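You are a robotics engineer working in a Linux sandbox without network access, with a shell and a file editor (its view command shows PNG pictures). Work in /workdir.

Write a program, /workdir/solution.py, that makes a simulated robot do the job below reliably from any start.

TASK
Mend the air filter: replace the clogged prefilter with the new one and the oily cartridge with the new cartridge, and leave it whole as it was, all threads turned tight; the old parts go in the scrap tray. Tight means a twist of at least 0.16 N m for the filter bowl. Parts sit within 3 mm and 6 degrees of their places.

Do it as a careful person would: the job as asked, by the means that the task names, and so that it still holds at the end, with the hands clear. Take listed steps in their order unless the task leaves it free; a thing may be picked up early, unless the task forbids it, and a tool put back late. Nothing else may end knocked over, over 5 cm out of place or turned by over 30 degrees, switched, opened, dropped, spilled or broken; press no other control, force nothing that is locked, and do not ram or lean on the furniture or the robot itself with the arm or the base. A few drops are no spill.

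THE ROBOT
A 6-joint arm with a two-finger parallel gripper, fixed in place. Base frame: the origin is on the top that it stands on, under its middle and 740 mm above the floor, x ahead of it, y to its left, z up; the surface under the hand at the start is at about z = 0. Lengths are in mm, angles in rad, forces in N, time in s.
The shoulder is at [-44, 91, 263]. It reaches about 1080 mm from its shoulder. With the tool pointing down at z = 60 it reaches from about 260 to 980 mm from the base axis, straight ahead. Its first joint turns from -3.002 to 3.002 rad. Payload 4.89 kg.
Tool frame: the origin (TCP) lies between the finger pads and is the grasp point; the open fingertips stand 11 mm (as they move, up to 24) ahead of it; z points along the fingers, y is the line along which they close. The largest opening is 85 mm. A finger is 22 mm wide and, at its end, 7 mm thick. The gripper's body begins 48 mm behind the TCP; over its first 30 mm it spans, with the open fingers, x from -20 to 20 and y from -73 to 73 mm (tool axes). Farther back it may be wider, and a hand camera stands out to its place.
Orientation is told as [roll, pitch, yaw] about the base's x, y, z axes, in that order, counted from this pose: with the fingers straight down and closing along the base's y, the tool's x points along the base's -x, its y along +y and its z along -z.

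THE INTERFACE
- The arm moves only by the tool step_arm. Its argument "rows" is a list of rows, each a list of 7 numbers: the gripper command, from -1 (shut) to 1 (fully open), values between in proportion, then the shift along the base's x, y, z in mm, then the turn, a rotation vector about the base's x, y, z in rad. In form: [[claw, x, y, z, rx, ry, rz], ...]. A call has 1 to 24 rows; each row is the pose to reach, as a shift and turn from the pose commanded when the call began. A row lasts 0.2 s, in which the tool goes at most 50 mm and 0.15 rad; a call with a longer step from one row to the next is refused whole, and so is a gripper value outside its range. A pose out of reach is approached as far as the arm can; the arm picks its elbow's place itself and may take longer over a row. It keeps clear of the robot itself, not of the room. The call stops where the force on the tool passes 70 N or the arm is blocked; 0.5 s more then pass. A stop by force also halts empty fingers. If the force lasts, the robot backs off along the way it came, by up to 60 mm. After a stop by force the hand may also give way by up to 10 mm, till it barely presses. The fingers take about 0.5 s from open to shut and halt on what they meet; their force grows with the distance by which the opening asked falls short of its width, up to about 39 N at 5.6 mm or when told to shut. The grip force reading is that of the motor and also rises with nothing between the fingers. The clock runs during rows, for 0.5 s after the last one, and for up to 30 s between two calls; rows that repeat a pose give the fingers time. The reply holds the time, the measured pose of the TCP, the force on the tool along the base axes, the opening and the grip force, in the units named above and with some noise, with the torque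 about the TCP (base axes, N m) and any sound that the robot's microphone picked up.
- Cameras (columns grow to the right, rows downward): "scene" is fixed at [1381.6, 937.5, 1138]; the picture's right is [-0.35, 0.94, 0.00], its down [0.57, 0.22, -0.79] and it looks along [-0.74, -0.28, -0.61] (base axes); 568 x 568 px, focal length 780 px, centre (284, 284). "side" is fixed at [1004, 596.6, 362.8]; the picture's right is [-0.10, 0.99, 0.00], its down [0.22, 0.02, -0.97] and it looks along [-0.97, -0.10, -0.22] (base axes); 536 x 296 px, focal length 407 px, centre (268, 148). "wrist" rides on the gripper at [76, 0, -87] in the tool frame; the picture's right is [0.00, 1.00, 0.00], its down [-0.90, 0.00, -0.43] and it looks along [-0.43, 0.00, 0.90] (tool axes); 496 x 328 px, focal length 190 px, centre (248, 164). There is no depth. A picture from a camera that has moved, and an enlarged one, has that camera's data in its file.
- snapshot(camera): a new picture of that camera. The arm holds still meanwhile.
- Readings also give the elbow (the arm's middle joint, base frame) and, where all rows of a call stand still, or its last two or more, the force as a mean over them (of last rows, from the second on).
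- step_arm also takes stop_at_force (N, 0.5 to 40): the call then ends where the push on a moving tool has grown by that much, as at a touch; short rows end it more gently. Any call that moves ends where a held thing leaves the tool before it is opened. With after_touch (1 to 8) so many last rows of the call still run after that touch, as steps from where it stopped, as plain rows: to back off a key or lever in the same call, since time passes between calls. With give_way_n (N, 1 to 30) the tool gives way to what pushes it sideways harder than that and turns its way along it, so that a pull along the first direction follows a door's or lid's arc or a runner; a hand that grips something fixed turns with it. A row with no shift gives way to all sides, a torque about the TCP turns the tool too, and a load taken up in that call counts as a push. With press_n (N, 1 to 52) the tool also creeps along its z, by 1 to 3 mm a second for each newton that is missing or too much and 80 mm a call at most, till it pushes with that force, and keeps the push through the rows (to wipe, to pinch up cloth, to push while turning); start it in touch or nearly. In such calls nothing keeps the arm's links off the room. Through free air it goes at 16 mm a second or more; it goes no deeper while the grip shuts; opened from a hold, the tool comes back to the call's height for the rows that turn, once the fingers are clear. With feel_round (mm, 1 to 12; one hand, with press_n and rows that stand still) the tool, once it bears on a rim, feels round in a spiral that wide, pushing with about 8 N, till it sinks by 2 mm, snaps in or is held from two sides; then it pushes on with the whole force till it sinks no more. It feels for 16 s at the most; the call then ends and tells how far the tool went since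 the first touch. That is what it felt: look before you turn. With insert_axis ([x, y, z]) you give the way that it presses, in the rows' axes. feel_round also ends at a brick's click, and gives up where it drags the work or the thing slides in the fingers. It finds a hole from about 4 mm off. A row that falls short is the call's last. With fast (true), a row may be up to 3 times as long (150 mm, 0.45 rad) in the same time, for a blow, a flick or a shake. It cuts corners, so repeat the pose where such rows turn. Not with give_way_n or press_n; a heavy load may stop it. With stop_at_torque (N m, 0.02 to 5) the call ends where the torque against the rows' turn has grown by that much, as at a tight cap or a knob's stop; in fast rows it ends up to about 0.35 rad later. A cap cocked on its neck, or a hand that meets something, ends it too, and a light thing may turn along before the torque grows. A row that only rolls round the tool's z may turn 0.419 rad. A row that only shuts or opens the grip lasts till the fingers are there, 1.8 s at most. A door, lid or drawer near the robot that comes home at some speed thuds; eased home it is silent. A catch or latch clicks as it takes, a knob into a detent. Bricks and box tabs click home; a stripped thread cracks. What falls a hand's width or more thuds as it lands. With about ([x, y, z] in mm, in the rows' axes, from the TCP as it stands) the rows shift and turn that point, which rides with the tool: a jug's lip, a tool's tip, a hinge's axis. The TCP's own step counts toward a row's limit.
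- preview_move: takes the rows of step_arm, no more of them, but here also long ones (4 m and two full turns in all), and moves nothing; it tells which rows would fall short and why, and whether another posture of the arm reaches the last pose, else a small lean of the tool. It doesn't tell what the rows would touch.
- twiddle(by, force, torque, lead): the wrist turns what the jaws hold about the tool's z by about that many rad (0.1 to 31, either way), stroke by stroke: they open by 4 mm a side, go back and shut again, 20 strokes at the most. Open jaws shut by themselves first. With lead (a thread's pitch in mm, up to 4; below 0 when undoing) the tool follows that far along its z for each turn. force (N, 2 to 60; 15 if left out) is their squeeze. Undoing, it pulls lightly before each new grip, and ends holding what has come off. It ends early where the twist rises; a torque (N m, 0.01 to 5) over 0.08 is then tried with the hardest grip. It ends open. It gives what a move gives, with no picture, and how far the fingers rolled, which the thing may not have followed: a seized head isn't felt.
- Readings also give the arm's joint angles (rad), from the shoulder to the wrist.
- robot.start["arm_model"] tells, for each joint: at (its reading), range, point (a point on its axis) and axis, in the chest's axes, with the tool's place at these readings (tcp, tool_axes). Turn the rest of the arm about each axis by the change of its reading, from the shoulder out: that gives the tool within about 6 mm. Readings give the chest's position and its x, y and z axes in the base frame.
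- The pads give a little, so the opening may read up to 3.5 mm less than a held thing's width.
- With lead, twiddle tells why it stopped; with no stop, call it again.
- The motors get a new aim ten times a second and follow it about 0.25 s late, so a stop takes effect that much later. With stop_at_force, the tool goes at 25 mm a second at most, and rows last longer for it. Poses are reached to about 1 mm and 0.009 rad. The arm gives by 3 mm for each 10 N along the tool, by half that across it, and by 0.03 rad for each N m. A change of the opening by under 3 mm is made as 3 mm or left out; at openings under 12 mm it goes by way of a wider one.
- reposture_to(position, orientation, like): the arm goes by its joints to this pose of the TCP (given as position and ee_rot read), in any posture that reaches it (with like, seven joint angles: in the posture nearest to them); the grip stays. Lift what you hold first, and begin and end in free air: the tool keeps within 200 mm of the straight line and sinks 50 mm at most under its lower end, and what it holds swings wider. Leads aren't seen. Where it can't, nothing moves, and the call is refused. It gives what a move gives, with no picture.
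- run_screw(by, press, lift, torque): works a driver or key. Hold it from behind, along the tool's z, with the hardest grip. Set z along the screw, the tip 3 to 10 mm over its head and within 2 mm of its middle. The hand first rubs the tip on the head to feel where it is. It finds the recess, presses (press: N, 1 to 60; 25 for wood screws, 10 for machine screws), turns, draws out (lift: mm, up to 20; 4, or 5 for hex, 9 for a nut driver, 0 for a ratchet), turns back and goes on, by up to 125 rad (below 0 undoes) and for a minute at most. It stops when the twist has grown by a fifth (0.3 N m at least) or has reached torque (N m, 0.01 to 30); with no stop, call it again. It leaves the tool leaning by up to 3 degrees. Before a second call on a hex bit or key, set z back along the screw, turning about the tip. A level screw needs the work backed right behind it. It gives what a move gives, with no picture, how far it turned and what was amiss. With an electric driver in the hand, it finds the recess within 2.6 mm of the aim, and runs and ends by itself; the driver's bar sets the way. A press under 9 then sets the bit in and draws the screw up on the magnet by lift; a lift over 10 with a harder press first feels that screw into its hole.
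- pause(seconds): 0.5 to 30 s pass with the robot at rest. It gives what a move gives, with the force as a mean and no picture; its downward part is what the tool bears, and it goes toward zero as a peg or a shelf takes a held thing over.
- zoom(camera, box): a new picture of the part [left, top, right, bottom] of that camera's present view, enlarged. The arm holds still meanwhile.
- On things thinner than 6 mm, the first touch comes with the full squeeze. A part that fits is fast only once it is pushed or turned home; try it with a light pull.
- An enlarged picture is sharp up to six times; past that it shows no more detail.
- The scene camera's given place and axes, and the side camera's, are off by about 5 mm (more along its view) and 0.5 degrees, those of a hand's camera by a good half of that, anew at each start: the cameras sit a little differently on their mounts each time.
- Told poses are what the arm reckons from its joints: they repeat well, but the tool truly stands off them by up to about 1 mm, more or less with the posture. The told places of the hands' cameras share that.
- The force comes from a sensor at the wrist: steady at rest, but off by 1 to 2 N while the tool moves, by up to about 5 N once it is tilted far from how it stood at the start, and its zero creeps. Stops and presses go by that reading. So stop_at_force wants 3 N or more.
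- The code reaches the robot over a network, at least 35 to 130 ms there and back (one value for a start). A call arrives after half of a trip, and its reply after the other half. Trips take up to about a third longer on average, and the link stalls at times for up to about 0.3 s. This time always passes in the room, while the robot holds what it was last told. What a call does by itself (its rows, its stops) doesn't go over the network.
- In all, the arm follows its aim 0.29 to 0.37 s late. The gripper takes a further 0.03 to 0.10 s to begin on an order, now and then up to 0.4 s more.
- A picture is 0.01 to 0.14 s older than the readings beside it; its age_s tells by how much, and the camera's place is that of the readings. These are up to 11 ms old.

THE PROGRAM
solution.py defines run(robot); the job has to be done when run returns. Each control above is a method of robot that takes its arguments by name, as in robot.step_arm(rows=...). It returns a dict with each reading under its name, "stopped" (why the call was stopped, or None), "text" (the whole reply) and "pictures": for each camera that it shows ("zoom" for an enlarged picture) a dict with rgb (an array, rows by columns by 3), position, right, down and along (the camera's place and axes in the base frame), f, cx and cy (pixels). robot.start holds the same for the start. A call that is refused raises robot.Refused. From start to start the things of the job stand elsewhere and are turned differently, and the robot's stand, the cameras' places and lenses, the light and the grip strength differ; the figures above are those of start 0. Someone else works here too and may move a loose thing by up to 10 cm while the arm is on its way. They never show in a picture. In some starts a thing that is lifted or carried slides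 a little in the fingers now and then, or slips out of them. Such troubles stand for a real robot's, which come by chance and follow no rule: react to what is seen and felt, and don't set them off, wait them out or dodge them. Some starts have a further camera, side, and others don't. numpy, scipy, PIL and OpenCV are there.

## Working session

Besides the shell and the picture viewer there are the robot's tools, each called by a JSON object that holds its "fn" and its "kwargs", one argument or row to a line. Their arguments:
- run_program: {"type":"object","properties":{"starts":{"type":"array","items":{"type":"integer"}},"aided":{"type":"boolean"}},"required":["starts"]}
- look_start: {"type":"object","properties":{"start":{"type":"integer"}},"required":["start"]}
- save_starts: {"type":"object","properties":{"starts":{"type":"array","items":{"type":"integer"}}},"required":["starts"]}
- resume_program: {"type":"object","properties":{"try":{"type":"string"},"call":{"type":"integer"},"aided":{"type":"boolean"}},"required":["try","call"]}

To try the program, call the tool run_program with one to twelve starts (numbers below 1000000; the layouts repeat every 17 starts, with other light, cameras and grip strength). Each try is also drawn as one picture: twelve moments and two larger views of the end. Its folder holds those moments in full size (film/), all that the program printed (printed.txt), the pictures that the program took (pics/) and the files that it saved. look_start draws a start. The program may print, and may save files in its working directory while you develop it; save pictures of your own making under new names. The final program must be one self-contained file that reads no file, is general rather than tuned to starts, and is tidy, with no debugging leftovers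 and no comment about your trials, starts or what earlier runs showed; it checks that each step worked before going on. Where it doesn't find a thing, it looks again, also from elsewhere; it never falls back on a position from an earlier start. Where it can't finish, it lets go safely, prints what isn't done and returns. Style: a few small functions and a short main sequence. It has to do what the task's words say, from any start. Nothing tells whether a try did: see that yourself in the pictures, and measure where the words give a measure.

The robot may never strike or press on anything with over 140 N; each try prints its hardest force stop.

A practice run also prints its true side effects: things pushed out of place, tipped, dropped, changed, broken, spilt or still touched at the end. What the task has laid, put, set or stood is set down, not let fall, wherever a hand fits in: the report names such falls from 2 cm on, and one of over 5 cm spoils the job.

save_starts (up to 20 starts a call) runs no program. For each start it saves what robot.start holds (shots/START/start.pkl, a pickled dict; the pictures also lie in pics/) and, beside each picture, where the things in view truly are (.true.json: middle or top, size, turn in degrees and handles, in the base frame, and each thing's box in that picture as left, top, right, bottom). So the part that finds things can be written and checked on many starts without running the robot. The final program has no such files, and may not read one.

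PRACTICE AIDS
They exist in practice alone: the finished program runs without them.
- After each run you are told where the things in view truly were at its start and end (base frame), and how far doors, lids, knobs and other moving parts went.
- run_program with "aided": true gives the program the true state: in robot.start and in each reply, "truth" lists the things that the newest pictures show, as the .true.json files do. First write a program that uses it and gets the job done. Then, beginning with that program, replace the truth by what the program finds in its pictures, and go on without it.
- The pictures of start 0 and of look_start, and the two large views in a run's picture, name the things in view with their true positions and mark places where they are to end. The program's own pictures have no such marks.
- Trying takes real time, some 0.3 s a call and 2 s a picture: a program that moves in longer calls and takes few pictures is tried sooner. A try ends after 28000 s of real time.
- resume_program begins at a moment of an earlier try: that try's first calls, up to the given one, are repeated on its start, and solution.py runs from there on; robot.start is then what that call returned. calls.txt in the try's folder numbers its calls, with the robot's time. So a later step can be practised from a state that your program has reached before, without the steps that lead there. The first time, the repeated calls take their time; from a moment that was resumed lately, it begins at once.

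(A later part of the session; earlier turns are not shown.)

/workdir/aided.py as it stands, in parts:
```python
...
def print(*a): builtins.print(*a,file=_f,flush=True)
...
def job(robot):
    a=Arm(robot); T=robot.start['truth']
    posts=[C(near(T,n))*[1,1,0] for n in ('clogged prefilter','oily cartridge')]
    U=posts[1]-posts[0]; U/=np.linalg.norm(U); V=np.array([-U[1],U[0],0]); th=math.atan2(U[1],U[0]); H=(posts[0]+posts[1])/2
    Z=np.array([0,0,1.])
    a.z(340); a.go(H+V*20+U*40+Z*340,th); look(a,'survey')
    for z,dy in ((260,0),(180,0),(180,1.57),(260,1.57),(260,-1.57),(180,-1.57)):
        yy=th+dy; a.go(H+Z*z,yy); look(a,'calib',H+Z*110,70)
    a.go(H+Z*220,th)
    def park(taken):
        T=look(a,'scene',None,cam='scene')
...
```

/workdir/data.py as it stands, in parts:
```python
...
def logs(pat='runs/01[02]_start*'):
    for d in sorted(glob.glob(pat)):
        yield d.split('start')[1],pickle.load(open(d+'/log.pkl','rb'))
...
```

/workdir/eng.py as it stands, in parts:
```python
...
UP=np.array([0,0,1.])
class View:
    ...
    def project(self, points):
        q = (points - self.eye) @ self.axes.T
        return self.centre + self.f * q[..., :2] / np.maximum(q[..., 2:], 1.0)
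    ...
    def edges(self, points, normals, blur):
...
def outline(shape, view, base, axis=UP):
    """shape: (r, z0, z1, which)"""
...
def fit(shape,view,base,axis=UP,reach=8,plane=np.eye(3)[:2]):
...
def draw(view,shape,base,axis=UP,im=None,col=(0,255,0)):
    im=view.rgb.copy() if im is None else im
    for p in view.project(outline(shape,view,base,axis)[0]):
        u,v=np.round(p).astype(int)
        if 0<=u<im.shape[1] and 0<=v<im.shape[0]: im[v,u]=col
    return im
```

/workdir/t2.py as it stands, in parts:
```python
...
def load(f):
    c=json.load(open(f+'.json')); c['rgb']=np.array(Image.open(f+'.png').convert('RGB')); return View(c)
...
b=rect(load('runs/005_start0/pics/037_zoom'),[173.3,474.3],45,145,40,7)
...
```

```bash
cd /workdir && cat eng.py t1.py data.py mont.py && ls runs && nproc
```

```text
import math
import cv2
import numpy as np
from scipy.optimize import least_squares, minimize
from scipy.spatial.transform import Rotation as Rot
UP=np.array([0,0,1.])
class View:
    def __init__(self, picture, mount=None):
        self.rgb = picture['rgb']
        self.f = picture['f']
        self.centre = np.array([picture['cx'], picture['cy']]) - 0.5
        self.told = np.array(picture['position'], float), np.array([picture[k] for k in ('right', 'down', 'along')], float)
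        self.slopes = {}
        self.set_mount(np.zeros(6) if mount is None else mount)
    def set_mount(self, mount):
        eye, axes = self.told
        self.eye = eye + mount[:3] @ axes
        self.axes = Rot.from_rotvec(mount[3:]).as_matrix() @ axes
    def project(self, points):
        q = (points - self.eye) @ self.axes.T
        return self.centre + self.f * q[..., :2] / np.maximum(q[..., 2:], 1.0)
    def ground(self, pixels, z):
        q = (np.asarray(pixels, float) - self.centre) / self.f
        rays = q @ self.axes[:2] + self.axes[2]
        return self.eye + rays * (z - self.eye[2]) / np.minimum(rays[..., 2:], -1e-3)
    def edges(self, points, normals, blur):
        if blur not in self.slopes:
            soft = cv2.GaussianBlur(self.rgb.astype(np.float32), (0, 0), blur)
            self.slopes[blur] = [cv2.Sobel(soft, -1, i, 1 - i) * (blur / 8 * 2.5) for i in (1, 0)]
        at = self.project(points).astype(np.float32)
        gx, gy = (cv2.remap(s, at[..., 0], at[..., 1], cv2.INTER_LINEAR) for s in self.slopes[blur])
        nx, ny = normals[:, :1], normals[:, 1:]
        across = np.linalg.norm(gx * nx + gy * ny, axis=-1)
        along = np.linalg.norm(gx * ny - gy * nx, axis=-1)
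        step = np.maximum(across - 0.7*along, 0)
        return step / (step + 30)
def frame(axis):
    a=np.cross(axis,[1,0,0] if abs(axis[0])<0.8 else [0,1,0]); a/=np.linalg.norm(a)
    return np.array([a,np.cross(axis,a),axis])
def outline(shape, view, base, axis=UP):
    """shape: (r, z0, z1, which)"""
    F=frame(axis); eye=F@(view.eye-base); d=math.hypot(*eye[:2]); az=math.atan2(eye[1],eye[0])
    P=[];T=[]
    for r,z0,z1,*_ in shape:
        t=np.linspace(0,2*math.pi,int(24+2.5*r),endpoint=False)
        for z in {z0,z1}:
            P.append(np.c_[r*np.cos(t),r*np.sin(t),np.full(len(t),z)]); T.append(np.c_[-np.sin(t),np.cos(t),0*t])
        if d>r and z1>z0:
            n=int((z1-z0)*d/math.hypot(d,eye[2]-z1)/1.5)+1
            zs=z0+(z1-z0)*(np.arange(n)+.5)/n
            for s in(-1,1):
                a=az+s*math.acos(r/d)
                P.append(np.c_[np.full(n,r*math.cos(a)),np.full(n,r*math.sin(a)),zs]); T.append(np.tile(UP,(n,1)))
    P=np.vstack(P);T=np.vstack(T); ray=eye-P; seen=np.ones(len(P),bool)
    for r,z0,z1,*_ in shape:
        if z1<=z0: continue
        ts=np.sort(np.clip((np.array([[z0+.05],[z1-.05]])-P[:,2])/ray[:,2],0,1),axis=0)
        t=np.clip(-(P[:,:2]*ray[:,:2]).sum(1)/(ray[:,:2]**2).sum(1),ts[0],ts[1])
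        seen&=~((ts[1]>ts[0])&(np.linalg.norm(P[:,:2]+t[:,None]*ray[:,:2],axis=1)<r-.05))
    P=P[seen]@F+base;T=T[seen]@F
    t=view.project(P+T*.1)-view.project(P); t/=np.linalg.norm(t,axis=1,keepdims=True)+1e-9
    return P,np.c_[t[:,1],-t[:,0]]
def fit(shape,view,base,axis=UP,reach=8,plane=np.eye(3)[:2]):
    base=np.array(base,float); px=view.f/np.linalg.norm(view.eye-base-axis*shape[-1][2])
    for span,step in ((reach,0.7),(1.2,0.2),(0.25,0.05)):
        g=np.arange(-math.ceil(span/step),math.ceil(span/step)+1)*step
        offs=np.stack(np.meshgrid(g,g),-1).reshape(-1,2)@plane
        P,N=outline(shape,view,base,axis)
        sc=view.edges(P+offs[:,None],N,round(max(1.2,0.7*step*px),1)).mean(1)
        base=base+offs[sc.argmax()]
    return base,sc.max()
def draw(view,shape,base,axis=UP,im=None,col=(0,255,0)):
    im=view.rgb.copy() if im is None else im
    for p in view.project(outline(shape,view,base,axis)[0]):
        u,v=np.round(p).astype(int)
        if 0<=u<im.shape[1] and 0<=v<im.shape[0]: im[v,u]=col
    return im
from eng import *; from data import *
import pickle
np.set_printoptions(precision=2,suppress=True,linewidth=200)
def calib(L,TIP,zt=88):
    V=[View(r['zoom']) for r in L if r['tag']=='calib']
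    posts=[p*[1,1,0]+[0,0,56] for p in tr(L[0],'filter bowl')]
    x=np.r_[np.zeros(6),posts[0][:2],posts[1][:2]]
    for it in range(2):
        obs=[];S=[]
        for v in V:
            v.set_mount(x[:6])
            for k in range(2):
                b,s=fit(TIP,v,np.r_[x[6+2*k:8+2*k],56],reach=8 if it==0 else 2); obs.append((v,k,56+zt,v.project(b+UP*zt))); S.append(s)
        def res(x):
            for v in V: v.set_mount(x[:6])
            return np.concatenate([v.ground(uv,z)[:2]-x[6+2*k:8+2*k] for v,k,z,uv in obs]+[x[:3]*0.05,x[3:6]*30])
        o=least_squares(res,x,loss='soft_l1',f_scale=0.3,x_scale=[1,1,1,.01,.01,.01,1,1,1,1]); x=o.x
    r=res(x)[:-6].reshape(-1,2)
    return x,r,np.array(S),V,posts
if __name__=='__main__':
  out={};items=[]
  TIP=[(6.4,80,86.5),(4,87.5,95)]
  for s,L in logs():
    x,r,S,V,posts=calib(L,TIP); out[s]=x
    print(s,x[:3],np.degrees(x[3:6]),'err',x[6:8]-posts[0][:2],x[8:]-posts[1][:2],'d %.2f rms %.2f max %.2f sc %.2f %.2f'%(np.linalg.norm(x[6:8]-x[8:]),np.sqrt((r**2).sum(1).mean()),abs(r).max(),S.min(),S.mean()))
    items+=[(V[i],np.r_[x[6+2*k:8+2*k],56]) for i,k in((1,1),(2,0),(5,1))]
  pickle.dump(out,open('mounts.pkl','wb'))
  def f(p): return -np.mean([fit([(p[0],p[1],p[2]),(p[3],p[4],95)],v,b,reach=0.1)[1] for v,b in items[::2]])
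  p=np.array([6.4,80,86.5,4,87.5])
  for it in range(2):
    for i in range(5):
        c=[p+np.eye(5)[i]*d*(.1 if i in(0,3) else .4) for d in(-2,-1,0,1,2)]; sc=[f(q) for q in c]; p=c[np.argmin(sc)]
    print(p,min(sc))
import pickle,glob,numpy as np
def logs(pat='runs/01[02]_start*'):
    for d in sorted(glob.glob(pat)):
        yield d.split('start')[1],pickle.load(open(d+'/log.pkl','rb'))
def tr(rec,name): return [np.array(t.get('centre',t.get('top')),float) for t in rec['truth'] if t['name']==name]
def proj(c,p):
    d=np.asarray(p)-c['position']; z=d@c['along']
    return np.stack([c['cx']+c['f']*(d@c['right'])/z,c['cy']+c['f']*(d@c['down'])/z],-1)
import sys,glob
from PIL import Image
cols=int(sys.argv[1]); fs=[]
for a in sys.argv[2:]: fs+=sorted(glob.glob(a))
im=[Image.open(f).convert('RGB') for f in fs]
w=max(i.width for i in im);h=max(i.height for i in im)
W=Image.new('RGB',(w*cols,h*((len(im)+cols-1)//cols)))
for k,i in enumerate(im): W.paste(i,(w*(k%cols),h*(k//cols)))
W.save('/tmp/a.png'); print([f.split('/')[-1] for f in fs])
002_start0
003_start0
004_start0
005_start0
006_start0
007_start0
008_start0
009_start1
009_start10
009_start2
009_start7
010_start1
010_start2
010_start7
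011_start0
012_start11
012_start12
012_start13
012_start14
012_start15
012_start16
012_start3
012_start4
012_start5
012_start6
012_start8
012_start9
2
```

View /workdir/start0/pics/000_scene.png

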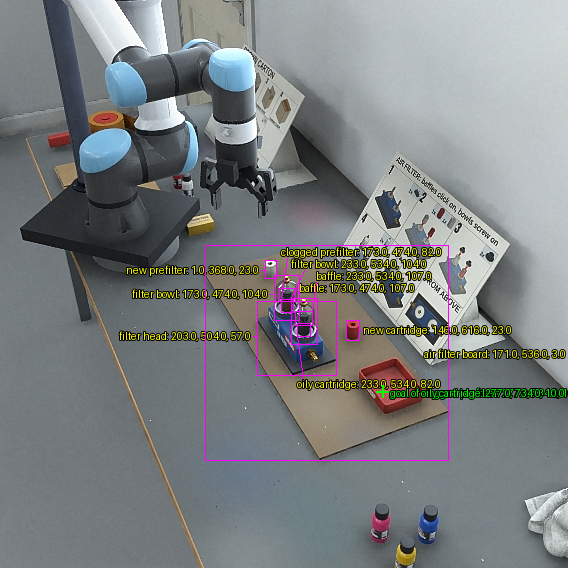

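```bash
cd /workdir && cat t2.py | head -60; ls shots/0 shots/0/pics; python3 mont.py 6 'shots/?/pics/*scene.png' 'shots/1?/pics/*scene.png' >/dev/null; python3 -c "
from PIL import Image
a=Image.open('/tmp/a.png');print(a.size);a.resize((a.width*6//10,a.height*6//10),Image.LANCZOS).save('/tmp/b.png')"
```

```text
from eng import *; import json
from PIL import Image
def load(f):
    c=json.load(open(f+'.json')); c['rgb']=np.array(Image.open(f+'.png').convert('RGB')); return View(c)
def rect(v,P,z0,z1,R,k=9):
    d=np.array(P)-v.eye[:2]; d/=np.linalg.norm(d); s=np.array([d[1],-d[0],0])
    xs=np.arange(-R*k,R*k)/k; zs=np.arange(z1*k,z0*k,-1)/k
    X,Z=np.meshgrid(xs,zs); pts=np.r_[P,0]+X[...,None]*s+Z[...,None]*UP
    at=v.project(pts).astype(np.float32); im=cv2.remap(v.rgb,at[...,0],at[...,1],cv2.INTER_CUBIC)
    im=(255*(im/255)**.7).astype(np.uint8)
    for z in range(z0,z1,5): cv2.line(im,(0,(z1-z)*k),(14,(z1-z)*k),(0,255,0)); cv2.putText(im,str(z),(16,(z1-z)*k+4),0,.35,(255,255,0))
    for x in range(-R,R,5): cv2.line(im,((x+R)*k,0),((x+R)*k,10),(0,255,0))
    return im
a=rect(load('runs/005_start0/pics/037_zoom'),[232.5,533.8],65,165,40,7)
b=rect(load('runs/005_start0/pics/037_zoom'),[173.3,474.3],45,145,40,7)
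c=rect(load('runs/005_start0/pics/021_zoom'),[174.5,474],100,200,40,7)
Image.fromarray(np.hstack([a,b,c])).save('/tmp/a.png')
shots/0:
pics
start.pkl

shots/0/pics:
000_scene.json
000_scene.png
000_scene.true.json
000_side.json
000_side.png
000_side.true.json
000_wrist.json
000_wrist.png
000_wrist.true.json
(3408, 1704)
```

View /tmp/b.png

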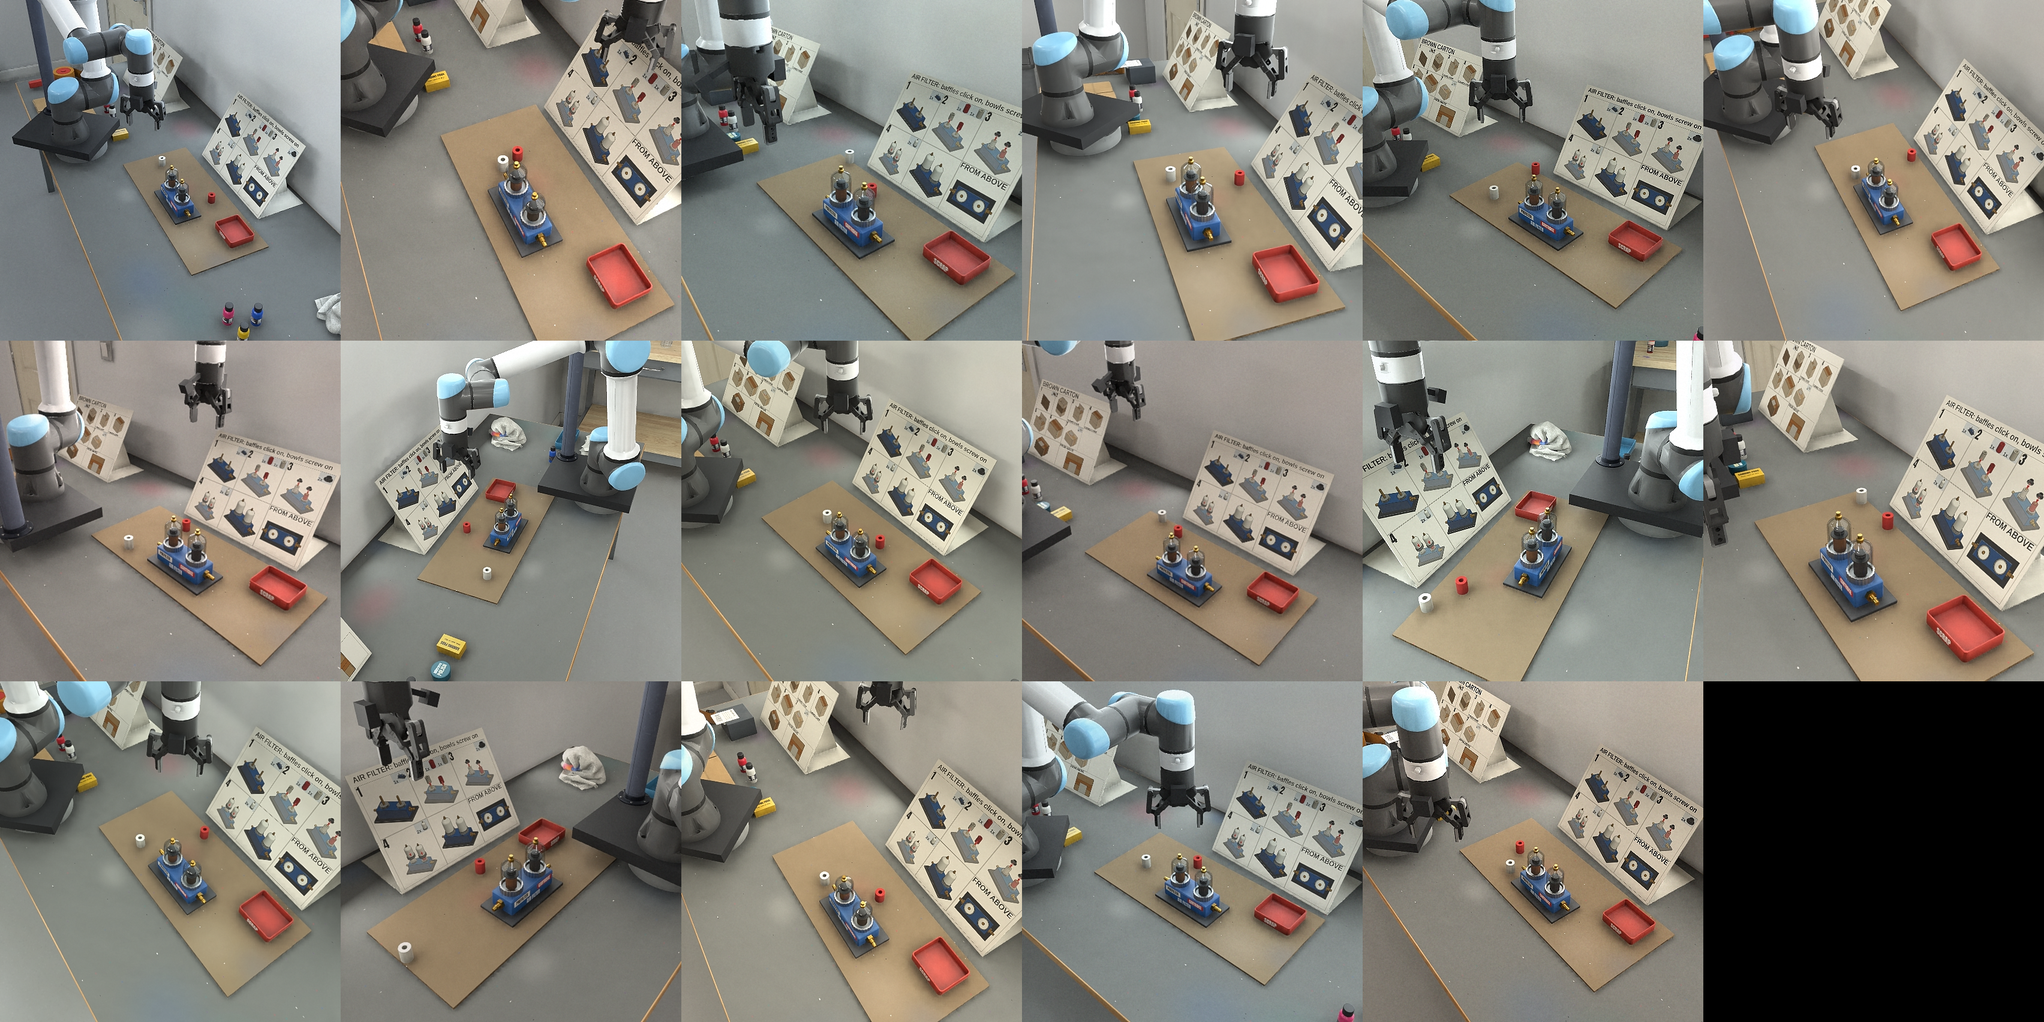

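```bash
cd /workdir && python3 -c "
import pickle,numpy as np,math
for s in range(17):
    S=pickle.load(open(f'shots/{s}/start.pkl','rb'))
    import json
    T=json.load(open(f'shots/{s}/pics/000_scene.true.json'))
    T=T if isinstance(T,list) else T.get('things',T)
    d={}
    for t in T: d.setdefault(t['name'],t)
    h=d.get('filter head'); 
    H=np.array(h.get('centre',h.get('top')))[:2]; y=math.radians(h['yaw']); U=np.array([math.cos(y),math.sin(y)]); V=np.array([-U[1],U[0]])
    f=lambda n:(None if n not in d else [int((np.array(d[n].get('centre',d[n].get('top')))[:2]-H)@k) for k in (U,V)])
    print(s,H,h['yaw'],'pre',f('new prefilter'),'car',f('new cartridge'),'board',f('air filter board'),'tcp',S['position'],'cam',np.round(S['pictures']['scene']['position']),list(S['pictures']))
"
```

```text
0 [203. 504.] 45.0 pre [-239, 46] car [38, 119] board [0, 45] tcp [234.0, 404.4, 342.1] cam [1382.  938. 1138.] ['scene', 'wrist', 'side']
1 [203. 504.] 45.0 pre [-142, 12] car [-154, 57] board [0, 45] tcp [-58.3, 630.2, 282.3] cam [674. 649. 832.] ['scene', 'wrist', 'side']
2 [ 263. -550.] -90.0 pre [-254, 180] car [-72, 118] board [0, 45] tcp [80.8, -515.7, 294.5] cam [ -167. -1132.   600.] ['scene', 'wrist', 'side']
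3 [203. 504.] 45.0 pre [-183, -14] car [-112, 152] board [0, 45] tcp [84.8, 566.8, 296.1] cam [843. 837. 605.] ['scene', 'wrist', 'side']
4 [203. 504.] 45.0 pre [-203, -7] car [-214, 176] board [0, 45] tcp [200.2, 398.4, 329.2] cam [1214.  485.  796.] ['scene', 'wrist', 'side']
5 [203. 504.] 45.0 pre [-133, -24] car [-130, 159] board [0, 45] tcp [327.4, 378.0, 355.1] cam [1016.  783. 1035.] ['scene', 'wrist', 'side']
6 [ 213. -500.] -90.0 pre [-178, -47] car [-133, 141] board [0, 45] tcp [394.5, -388.5, 346.9] cam [ -320. -1020.   608.] ['scene', 'wrist', 'side']
7 [ 350. -263.] 180.0 pre [-221, -23] car [-41, 136] board [0, 45] tcp [478.6, -370.9, 323.9] cam [1519.  207. 1116.] ['scene', 'wrist', 'side']
8 [203. 504.] 45.0 pre [-164, 49] car [18, 96] board [0, 45] tcp [52.0, 478.0, 332.6] cam [1089.  587.  987.] ['scene', 'wrist', 'side']Traceback (most recent call last):
  File "<string>", line 11, in <module>
    H=np.array(h.get('centre',h.get('top')))[:2]; y=math.radians(h['yaw']); U=np.array([math.cos(y),math.sin(y)]); V=np.array([-U[1],U[0]])
               ^^^^^
AttributeError: 'NoneType' object has no attribute 'get'
```

```bash
cd /workdir && cat > t3.py <<'E'
from eng import *; from data import *
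from PIL import Image
M=pickle.load(open('mounts.pkl','rb'))
A=dict(logs())
for s in ['3']:
    L=A[s]; print([ (i,r['tag']) for i,r in enumerate(L) if 'zoom' in r][:24])
    ims=[]
    for r in L[7:]:
        if 'zoom' in r and r['tag']!='scene':
            im=r['zoom']['rgb']; im=cv2.resize(im,(496,328),interpolation=cv2.INTER_AREA); cv2.putText(im,r['tag'],(5,15),0,.5,(255,255,0)); ims.append(im)
    print(r['zoom']['rgb'].shape)
    ims=ims[:20]
    Image.fromarray(np.vstack([np.hstack(ims[i:i+4]) for i in range(0,20,4)])).save('/tmp/a.png')
E
python3 t3.py
```

```text
[(1, 'calib'), (2, 'calib'), (3, 'calib'), (4, 'calib'), (5, 'calib'), (6, 'calib'), (7, 'bowl on'), (8, 'lifted'), (10, 'over place'), (11, 'baffle on'), (12, 'lifted'), (14, 'over place'), (15, 'old on'), (16, 'lifted'), (18, 'over place'), (21, 'hover new prefilter'), (23, 'bare'), (24, 'over post'), (25, 'new on'), (28, 'hover baffle'), (30, 'baffle over'), (31, 'over post'), (34, 'hover filter bowl'), (36, 'bowl over')]
(328, 496, 3)
```

View /tmp/a.png

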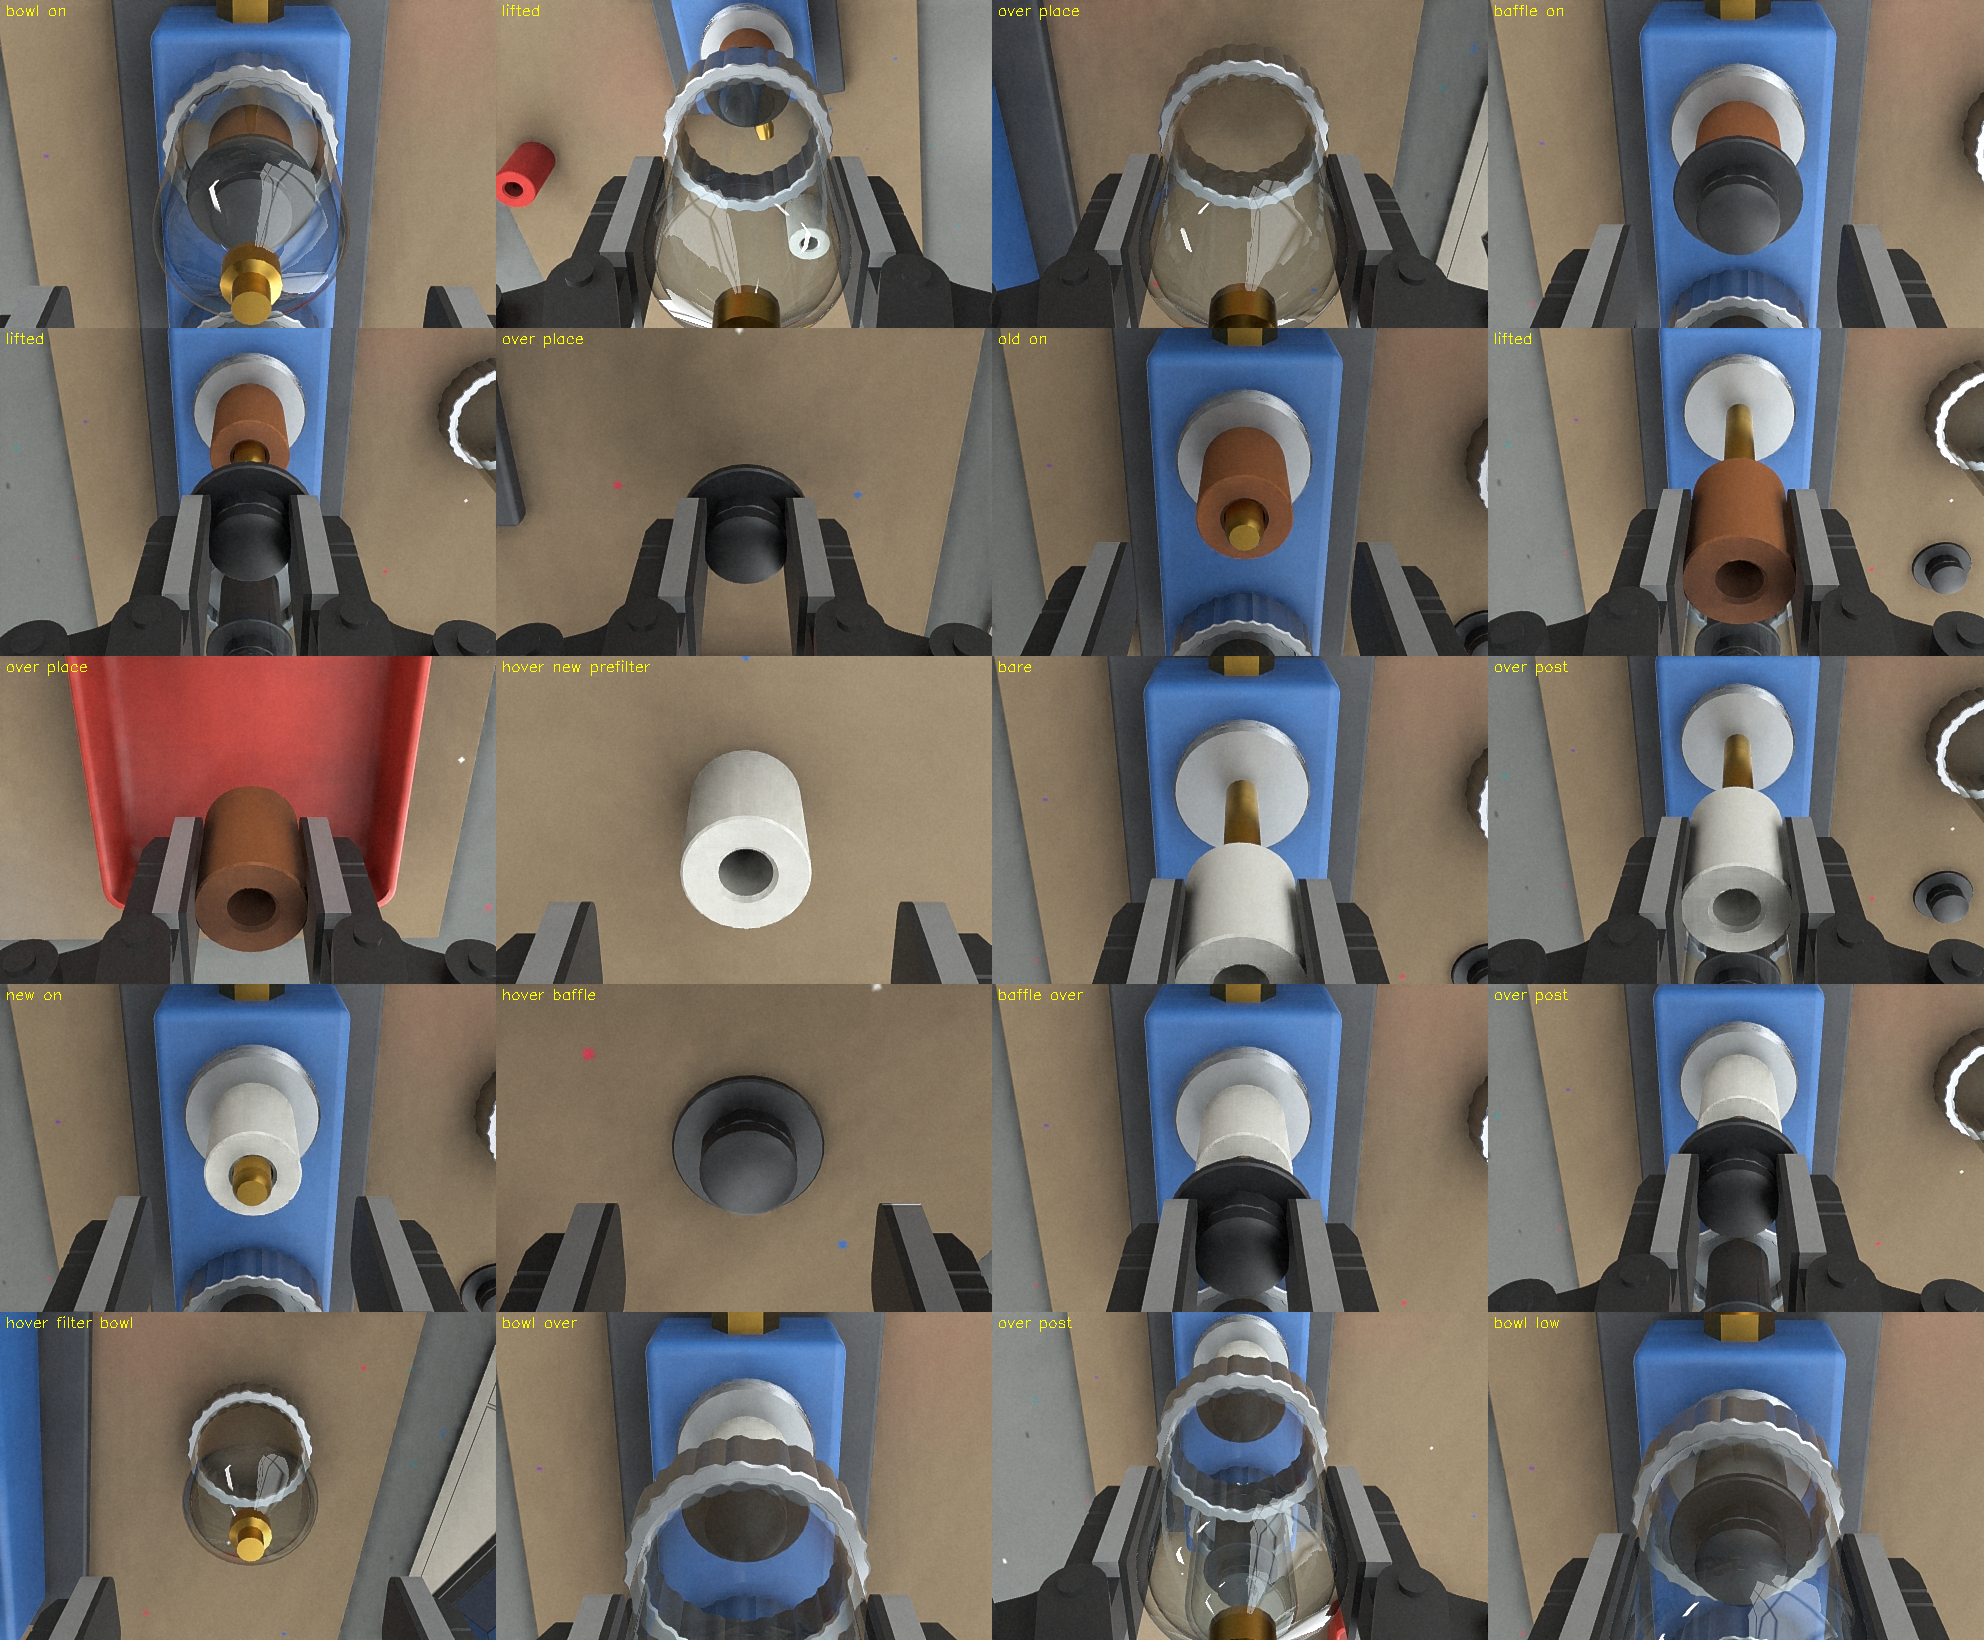

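```bash
cd /workdir && cat > t4.py <<'E'
from eng import *; from data import *
np.set_printoptions(precision=2,suppress=True,linewidth=200)
M=pickle.load(open('mounts.pkl','rb'))
A=dict(logs())
def stn(r):
    h=[t for t in r['truth'] if t['name']=='filter head'][0]; c=np.array(h['centre'],float); y=math.radians(h['yaw'])
    ps=[c*[1,1,0]+np.array([math.cos(y),math.sin(y),0])*k for k in(-42,42)]
    return min(ps,key=lambda p:np.linalg.norm(p[:2]-r['pos'][:2]))
def items(tags,step=2):
    return [(View(r['zoom'],M[s][:6]),stn(r)) for s in list(A)[::step] for r in A[s] if r['tag'] in tags and 'zoom' in r]
def sc(shape,v,b,sub=None):
    P,N=outline(shape,v,b); return v.edges(P[None],N,1.2).sum()/ (len(P)+1)
def opt(mk,p,steps,it):
    p=np.array(p,float)
    for n in range(3):
        it=[(v,fit(mk(p),v,b,reach=2)[0]) for v,b in it]
        for m in range(2):
          for i in range(len(p)):
            c=[p+np.eye(len(p))[i]*d*steps[i] for d in(-4,-3,-2,-1,0,1,2,3,4)]; s=[np.mean([sc(mk(q),v,b) for v,b in it]) for q in c]; p=c[np.argmax(s)]
        print(p,max(s))
    return p
it=items(('old on','new on'),3)
p=opt(lambda p:[(p[0],p[1],65),(p[2],65,99),(p[3],99,99),(p[4],99,p[5]),(p[6],p[7],p[7])],[21,57,13,6,5,106,3.75,108],[.15,.5,.1,.15,.1,.4,.1,.2],it)
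it=items(('baffle on',),2)
opt(lambda q:[(p[0],p[1],65),(p[2],65,99),(q[0],q[1],q[2]),(q[3],q[2],q[4]),(q[5],q[6],q[6])],[17,99,101,10.2,111,8,113],[.1,.2,.2,.15,.3,.3,.3],it)
for n in ('baffle','filter bowl','new prefilter','oily cartridge','filter head'): print([t for t in A['3'][0]['truth'] if t['name']==n][:1])
E
python3 t4.py
```

```text
[ 21.    54.    12.9    6.3    4.8  106.4    3.75 108.2 ] 0.5897911663552647
[ 21.    54.    12.9    6.3    4.8  106.4    3.75 108.2 ] 0.5907000183516107
[ 21.    54.    12.9    6.3    4.8  106.4    3.75 108.2 ] 0.5907004893144271
[ 17.1   99.   100.8   10.35 111.9    8.   110.6 ] 0.5580865010809503
[ 17.1   99.2  101.    10.35 112.2    5.6  108.2 ] 0.5632034423058406
[ 17.1  100.8  101.    10.35 112.2    3.2  105.8 ] 0.5711661685122577
[{'name': 'baffle', 'centre': [173.0, 474.0, 107.0], 'size': [34.0, 34.0, 14.0], 'yaw': 45.0, 'tilt': 0, 'foot_top_z': [99.0, 114.0]}]
[{'name': 'filter bowl', 'centre': [173.0, 474.0, 104.0], 'size': [54.0, 54.0, 95.0], 'yaw': 45.0, 'tilt': 0, 'foot_top_z': [56.0, 151.0]}]
[{'name': 'new prefilter', 'centre': [84.0, 364.0, 23.0], 'size': [26.0, 26.0, 34.0], 'yaw': 95.0, 'tilt': 0, 'foot_top_z': [6.0, 40.0]}]
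[{'name': 'oily cartridge', 'centre': [233.0, 534.0, 82.0], 'size': [26.0, 26.0, 34.0], 'yaw': 45.0, 'tilt': 0, 'foot_top_z': [65.0, 99.0]}]
[{'name': 'filter head', 'centre': [203.0, 504.0, 57.0], 'size': [206.0, 100.0, 102.0], 'yaw': 45.0, 'tilt': 0, 'foot_top_z': [6.0, 108.0]}]
```

```bash
cd /workdir && cat > t5.py <<'E'
from eng import *; from data import *
import collections
np.set_printoptions(precision=2,suppress=True,linewidth=200)
M=pickle.load(open('mounts.pkl','rb'))
A=dict(logs())
T=np.array([[1/3,1/3,1/3],[1,-1,0],[0,1,-1]])
def samp(v,P):
    at=v.project(P).astype(np.float32); h,w=v.rgb.shape[:2]
    if (at<0).any() or (at[:,0]>w-1).any() or (at[:,1]>h-1).any(): return None
    return np.median(cv2.remap(v.rgb,at[None,:,0],at[None,:,1],1)[0],0)
t=np.linspace(0,6.28,24); ring=np.c_[np.cos(t),np.sin(t),0*t]
D=collections.defaultdict(list)
for s,L in A.items():
    v=View(L[0]['pic'],M[s][:6]); H=tr(L[0],'filter head')[0]*[1,1,0]
    B=samp(v,H+ring*110+UP*6)
    def add(k,c):
        if c is not None: D[k].append(T@np.log((c+8)/(B+8)))
    for r in L:
        if r['tag']=='scene': continue
        v=View(r['pic'],M[s][:6])
        for n in ('new prefilter','new cartridge','clogged prefilter','oily cartridge','baffle','filter bowl'):
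            for c in tr(r,n):
                far=r['tag'] in('survey',) or r['tag'].startswith('far')
                close=r['tag'] in('old on','new on') or r['tag'].startswith('hover')
                if far and (c[2]<70 or n=='filter bowl'): k='far'
                elif close and np.linalg.norm(c[:2]-r['pos'][:2])<6 and not (r['tag'] in('old on','new on') and n in('baffle','filter bowl')): k='close'
                else: continue
                if n=='baffle': add((n,k),samp(v,c+ring*8+UP*3))
                elif n=='filter bowl': add((n,k),samp(v,c+ring*2.5+UP*44))
                else:
                    add((n,k,'top'),samp(v,c+ring*9.5+UP*17))
                    d=(v.eye-c)*[1,1,0]; d/=np.linalg.norm(d); add((n,k,'side'),samp(v,c+d*13+np.linspace(-10,10,9)[:,None]*UP))
        if r['tag']=='survey':
            tt=tr(r,'f scrap')
            if tt: add(('tray',),samp(v,tt[0]*[1,1,0]+UP*10+ring*20))
            add(('blue',),samp(v,H+UP*56+ring*6))
            for p in H+ring[::3]*125+UP*6: add(('board',),samp(v,p+ring*3))
    print(s,B,end=' ')
print()
for k in sorted(D): a=np.array(D[k]); print(k,len(a),np.median(a,0),np.percentile(a,5,0),np.percentile(a,95,0))
E
python3 t5.py; for s in 11 12 13 16 3 4; do grep -h ' pull' runs/012_start$s/out.txt | awk '{printf "%s%s ", $7,$14}' | tr -d ']'; echo; done
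```

```text
1 [150.5 136.5 115. ] 2 [133.5 122.   99.5] 7 [159.5 136.  106.5] 11 [137.5 131.  107.5] 12 [115. 100.  77.] 13 [127.5 113.   89. ] 14 [167.5 153.5 124. ] 15 [150.5 132.5 110. ] 16 [134.5 121.   98.5] 3 [153.  136.  112.5] 4 [139.  124.5  99.5] 5 [138.5 119.   95. ] 6 [150.5 131.  108. ] 8 [137.  114.5  86. ] 9 [162.5 137.5 112. ] 
('baffle', 'close') 27 [-0.53 -0.13 -0.2 ] [-0.69 -0.14 -0.22] [-0.42 -0.12 -0.18]
('baffle', 'far') 56 [-0.44 -0.12 -0.19] [-0.65 -0.14 -0.22] [-0.3  -0.1  -0.16]
('blue',) 15 [-0.11 -0.43 -0.53] [-0.13 -0.45 -0.55] [-0.09 -0.41 -0.51]
('board',) 120 [ 0.04 -0.    0.01] [-0.09 -0.15 -0.16] [0.1  0.06 0.03]
('clogged prefilter', 'close', 'side') 15 [-0.49  0.3   0.21] [-0.59  0.29  0.19] [-0.39  0.32  0.23]
('clogged prefilter', 'close', 'top') 15 [-0.33  0.28  0.16] [-0.4   0.25  0.14] [-0.28  0.3   0.19]
('clogged prefilter', 'far', 'side') 81 [-0.73  0.2  -0.05] [-0.97 -0.14 -0.19] [-0.52  0.4   0.18]
('clogged prefilter', 'far', 'top') 79 [-0.34  0.23  0.07] [-1.24 -0.14 -0.19] [-0.03  0.32  0.16]
('filter bowl', 'close') 27 [-0.16  0.11  0.57] [-0.4  -0.05  0.35] [0.43 0.14 0.64]
('filter bowl', 'far') 186 [-0.21  0.08  0.42] [-1.07 -0.13 -0.18] [0.4  0.15 0.64]
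('new cartridge', 'close', 'side') 26 [-0.51  0.84 -0.13] [-0.71  0.81 -0.17] [-0.39  0.87 -0.11]
('new cartridge', 'close', 'top') 26 [-0.31  0.86 -0.12] [-0.42  0.82 -0.14] [-0.24  0.89 -0.09]
('new cartridge', 'far', 'side') 68 [-0.62  0.84 -0.11] [-0.94  0.59 -0.14] [-0.33  0.91 -0.04]
('new cartridge', 'far', 'top') 65 [-0.13  0.83 -0.12] [-0.24  0.7  -0.14] [-0.05  0.88 -0.09]
('new prefilter', 'close', 'side') 28 [ 0.29 -0.11 -0.13] [ 0.07 -0.13 -0.16] [ 0.48 -0.09 -0.11]
('new prefilter', 'close', 'top') 28 [ 0.49 -0.12 -0.14] [ 0.4  -0.13 -0.16] [ 0.59 -0.1  -0.13]
('new prefilter', 'far', 'side') 18 [ 0.19 -0.1  -0.12] [-0.03 -0.12 -0.14] [ 0.39 -0.08 -0.1 ]
('new prefilter', 'far', 'top') 14 [ 0.65 -0.12 -0.17] [ 0.54 -0.14 -0.2 ] [ 0.73 -0.1  -0.16]
('oily cartridge', 'close', 'side') 13 [-0.95 -0.02 -0.19] [-0.99 -0.05 -0.2 ] [-0.77  0.   -0.17]
('oily cartridge', 'close', 'top') 13 [-0.7  -0.03 -0.13] [-0.75 -0.05 -0.16] [-0.61 -0.01 -0.1 ]
('oily cartridge', 'far', 'side') 42 [-1.09  0.04 -0.16] [-1.27 -0.13 -0.19] [-0.67  0.11 -0.11]
('oily cartridge', 'far', 'top') 42 [-0.51  0.02 -0.15] [-0.87 -0.14 -0.18] [-0.35  0.11 -0.11]
('tray',) 15 [-0.07  0.62 -0.11] [-0.16  0.58 -0.13] [-0.03  0.66 -0.1 ]
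127.8-2.4 127.8-8.4 128.0-2.8 135.1-0.2 127.2-4.8 127.2-11.0 133.90.0 
127.2-5.5 131.6-0.2 127.0-5.4 127.0-11.6 133.6-0.6 
127.1-5.4 127.1-11.9 133.50.0 127.2-6.0 127.2-13.4 133.6-0.5 
127.0-5.1 127.0-11.6 133.7-0.2 
127.4-5.3 127.4-11.7 134.10.5 127.3-2.6 127.3-7.7 132.50.8 
127.1-5.8 127.2-12.2 133.8-0.2 127.5-2.5 127.6-8.6 133.10.2 
```

```bash
cd /workdir && cat > t6.py <<'E'
from eng import *; from data import *
from PIL import Image
np.set_printoptions(precision=2,suppress=True,linewidth=200)
M=pickle.load(open('mounts.pkl','rb'))
A=dict(logs())
TIP=[(6.4,80.6,86.8),(3.9,87.9,95)]
it=[]
for s,L in A.items():
    for r in L:
        if r['tag']=='hover filter bowl':
            v=View(r['zoom'],M[s][:6]); c=min(tr(r,'filter bowl'),key=lambda c:c[2]); b,sc=fit(TIP,v,np.r_[c[:2],6],reach=4); it.append((v,b))
for z in (0,13,14,15,16):
    rs=np.arange(21,28.1,.5); out=[]
    for r in rs:
        out.append(np.mean([v.edges(*(lambda P,N:(P[None],N))(*outline([(r,z,z)],v,b)),1.2).mean() for v,b in it]))
    print(z,np.array(out))
print(rs)
ims=[]
for s in ('3','11','15'):
    r=A[s][8]; v=View(r['pic'],M[s][:6]); b=np.array(r['pos'])-UP*58
    im=draw(v,TIP+[(26,0,15),(23,15,15)],b); ims.append(cv2.resize(im[60:,120:376],None,fx=2.4,fy=2.4,interpolation=cv2.INTER_CUBIC))
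Image.fromarray(np.hstack(ims)).save('/tmp/a.png')
E
python3 t6.py
```

```text
0 [0.26 0.27 0.31 0.35 0.39 0.42 0.44 0.41 0.37 0.33 0.32 0.36 0.37 0.36 0.36]
13 [0.36 0.51 0.62 0.69 0.68 0.55 0.35 0.3  0.39 0.48 0.56 0.62 0.57 0.41 0.27]
14 [0.37 0.54 0.65 0.7  0.66 0.52 0.36 0.28 0.36 0.48 0.61 0.66 0.58 0.4  0.23]
15 [0.39 0.55 0.66 0.68 0.6  0.5  0.42 0.27 0.34 0.5  0.64 0.67 0.57 0.37 0.2 ]
16 [0.42 0.53 0.64 0.62 0.54 0.51 0.46 0.29 0.34 0.51 0.64 0.65 0.53 0.34 0.2 ]
[21.  21.5 22.  22.5 23.  23.5 24.  24.5 25.  25.5 26.  26.5 27.  27.5 28. ]
```

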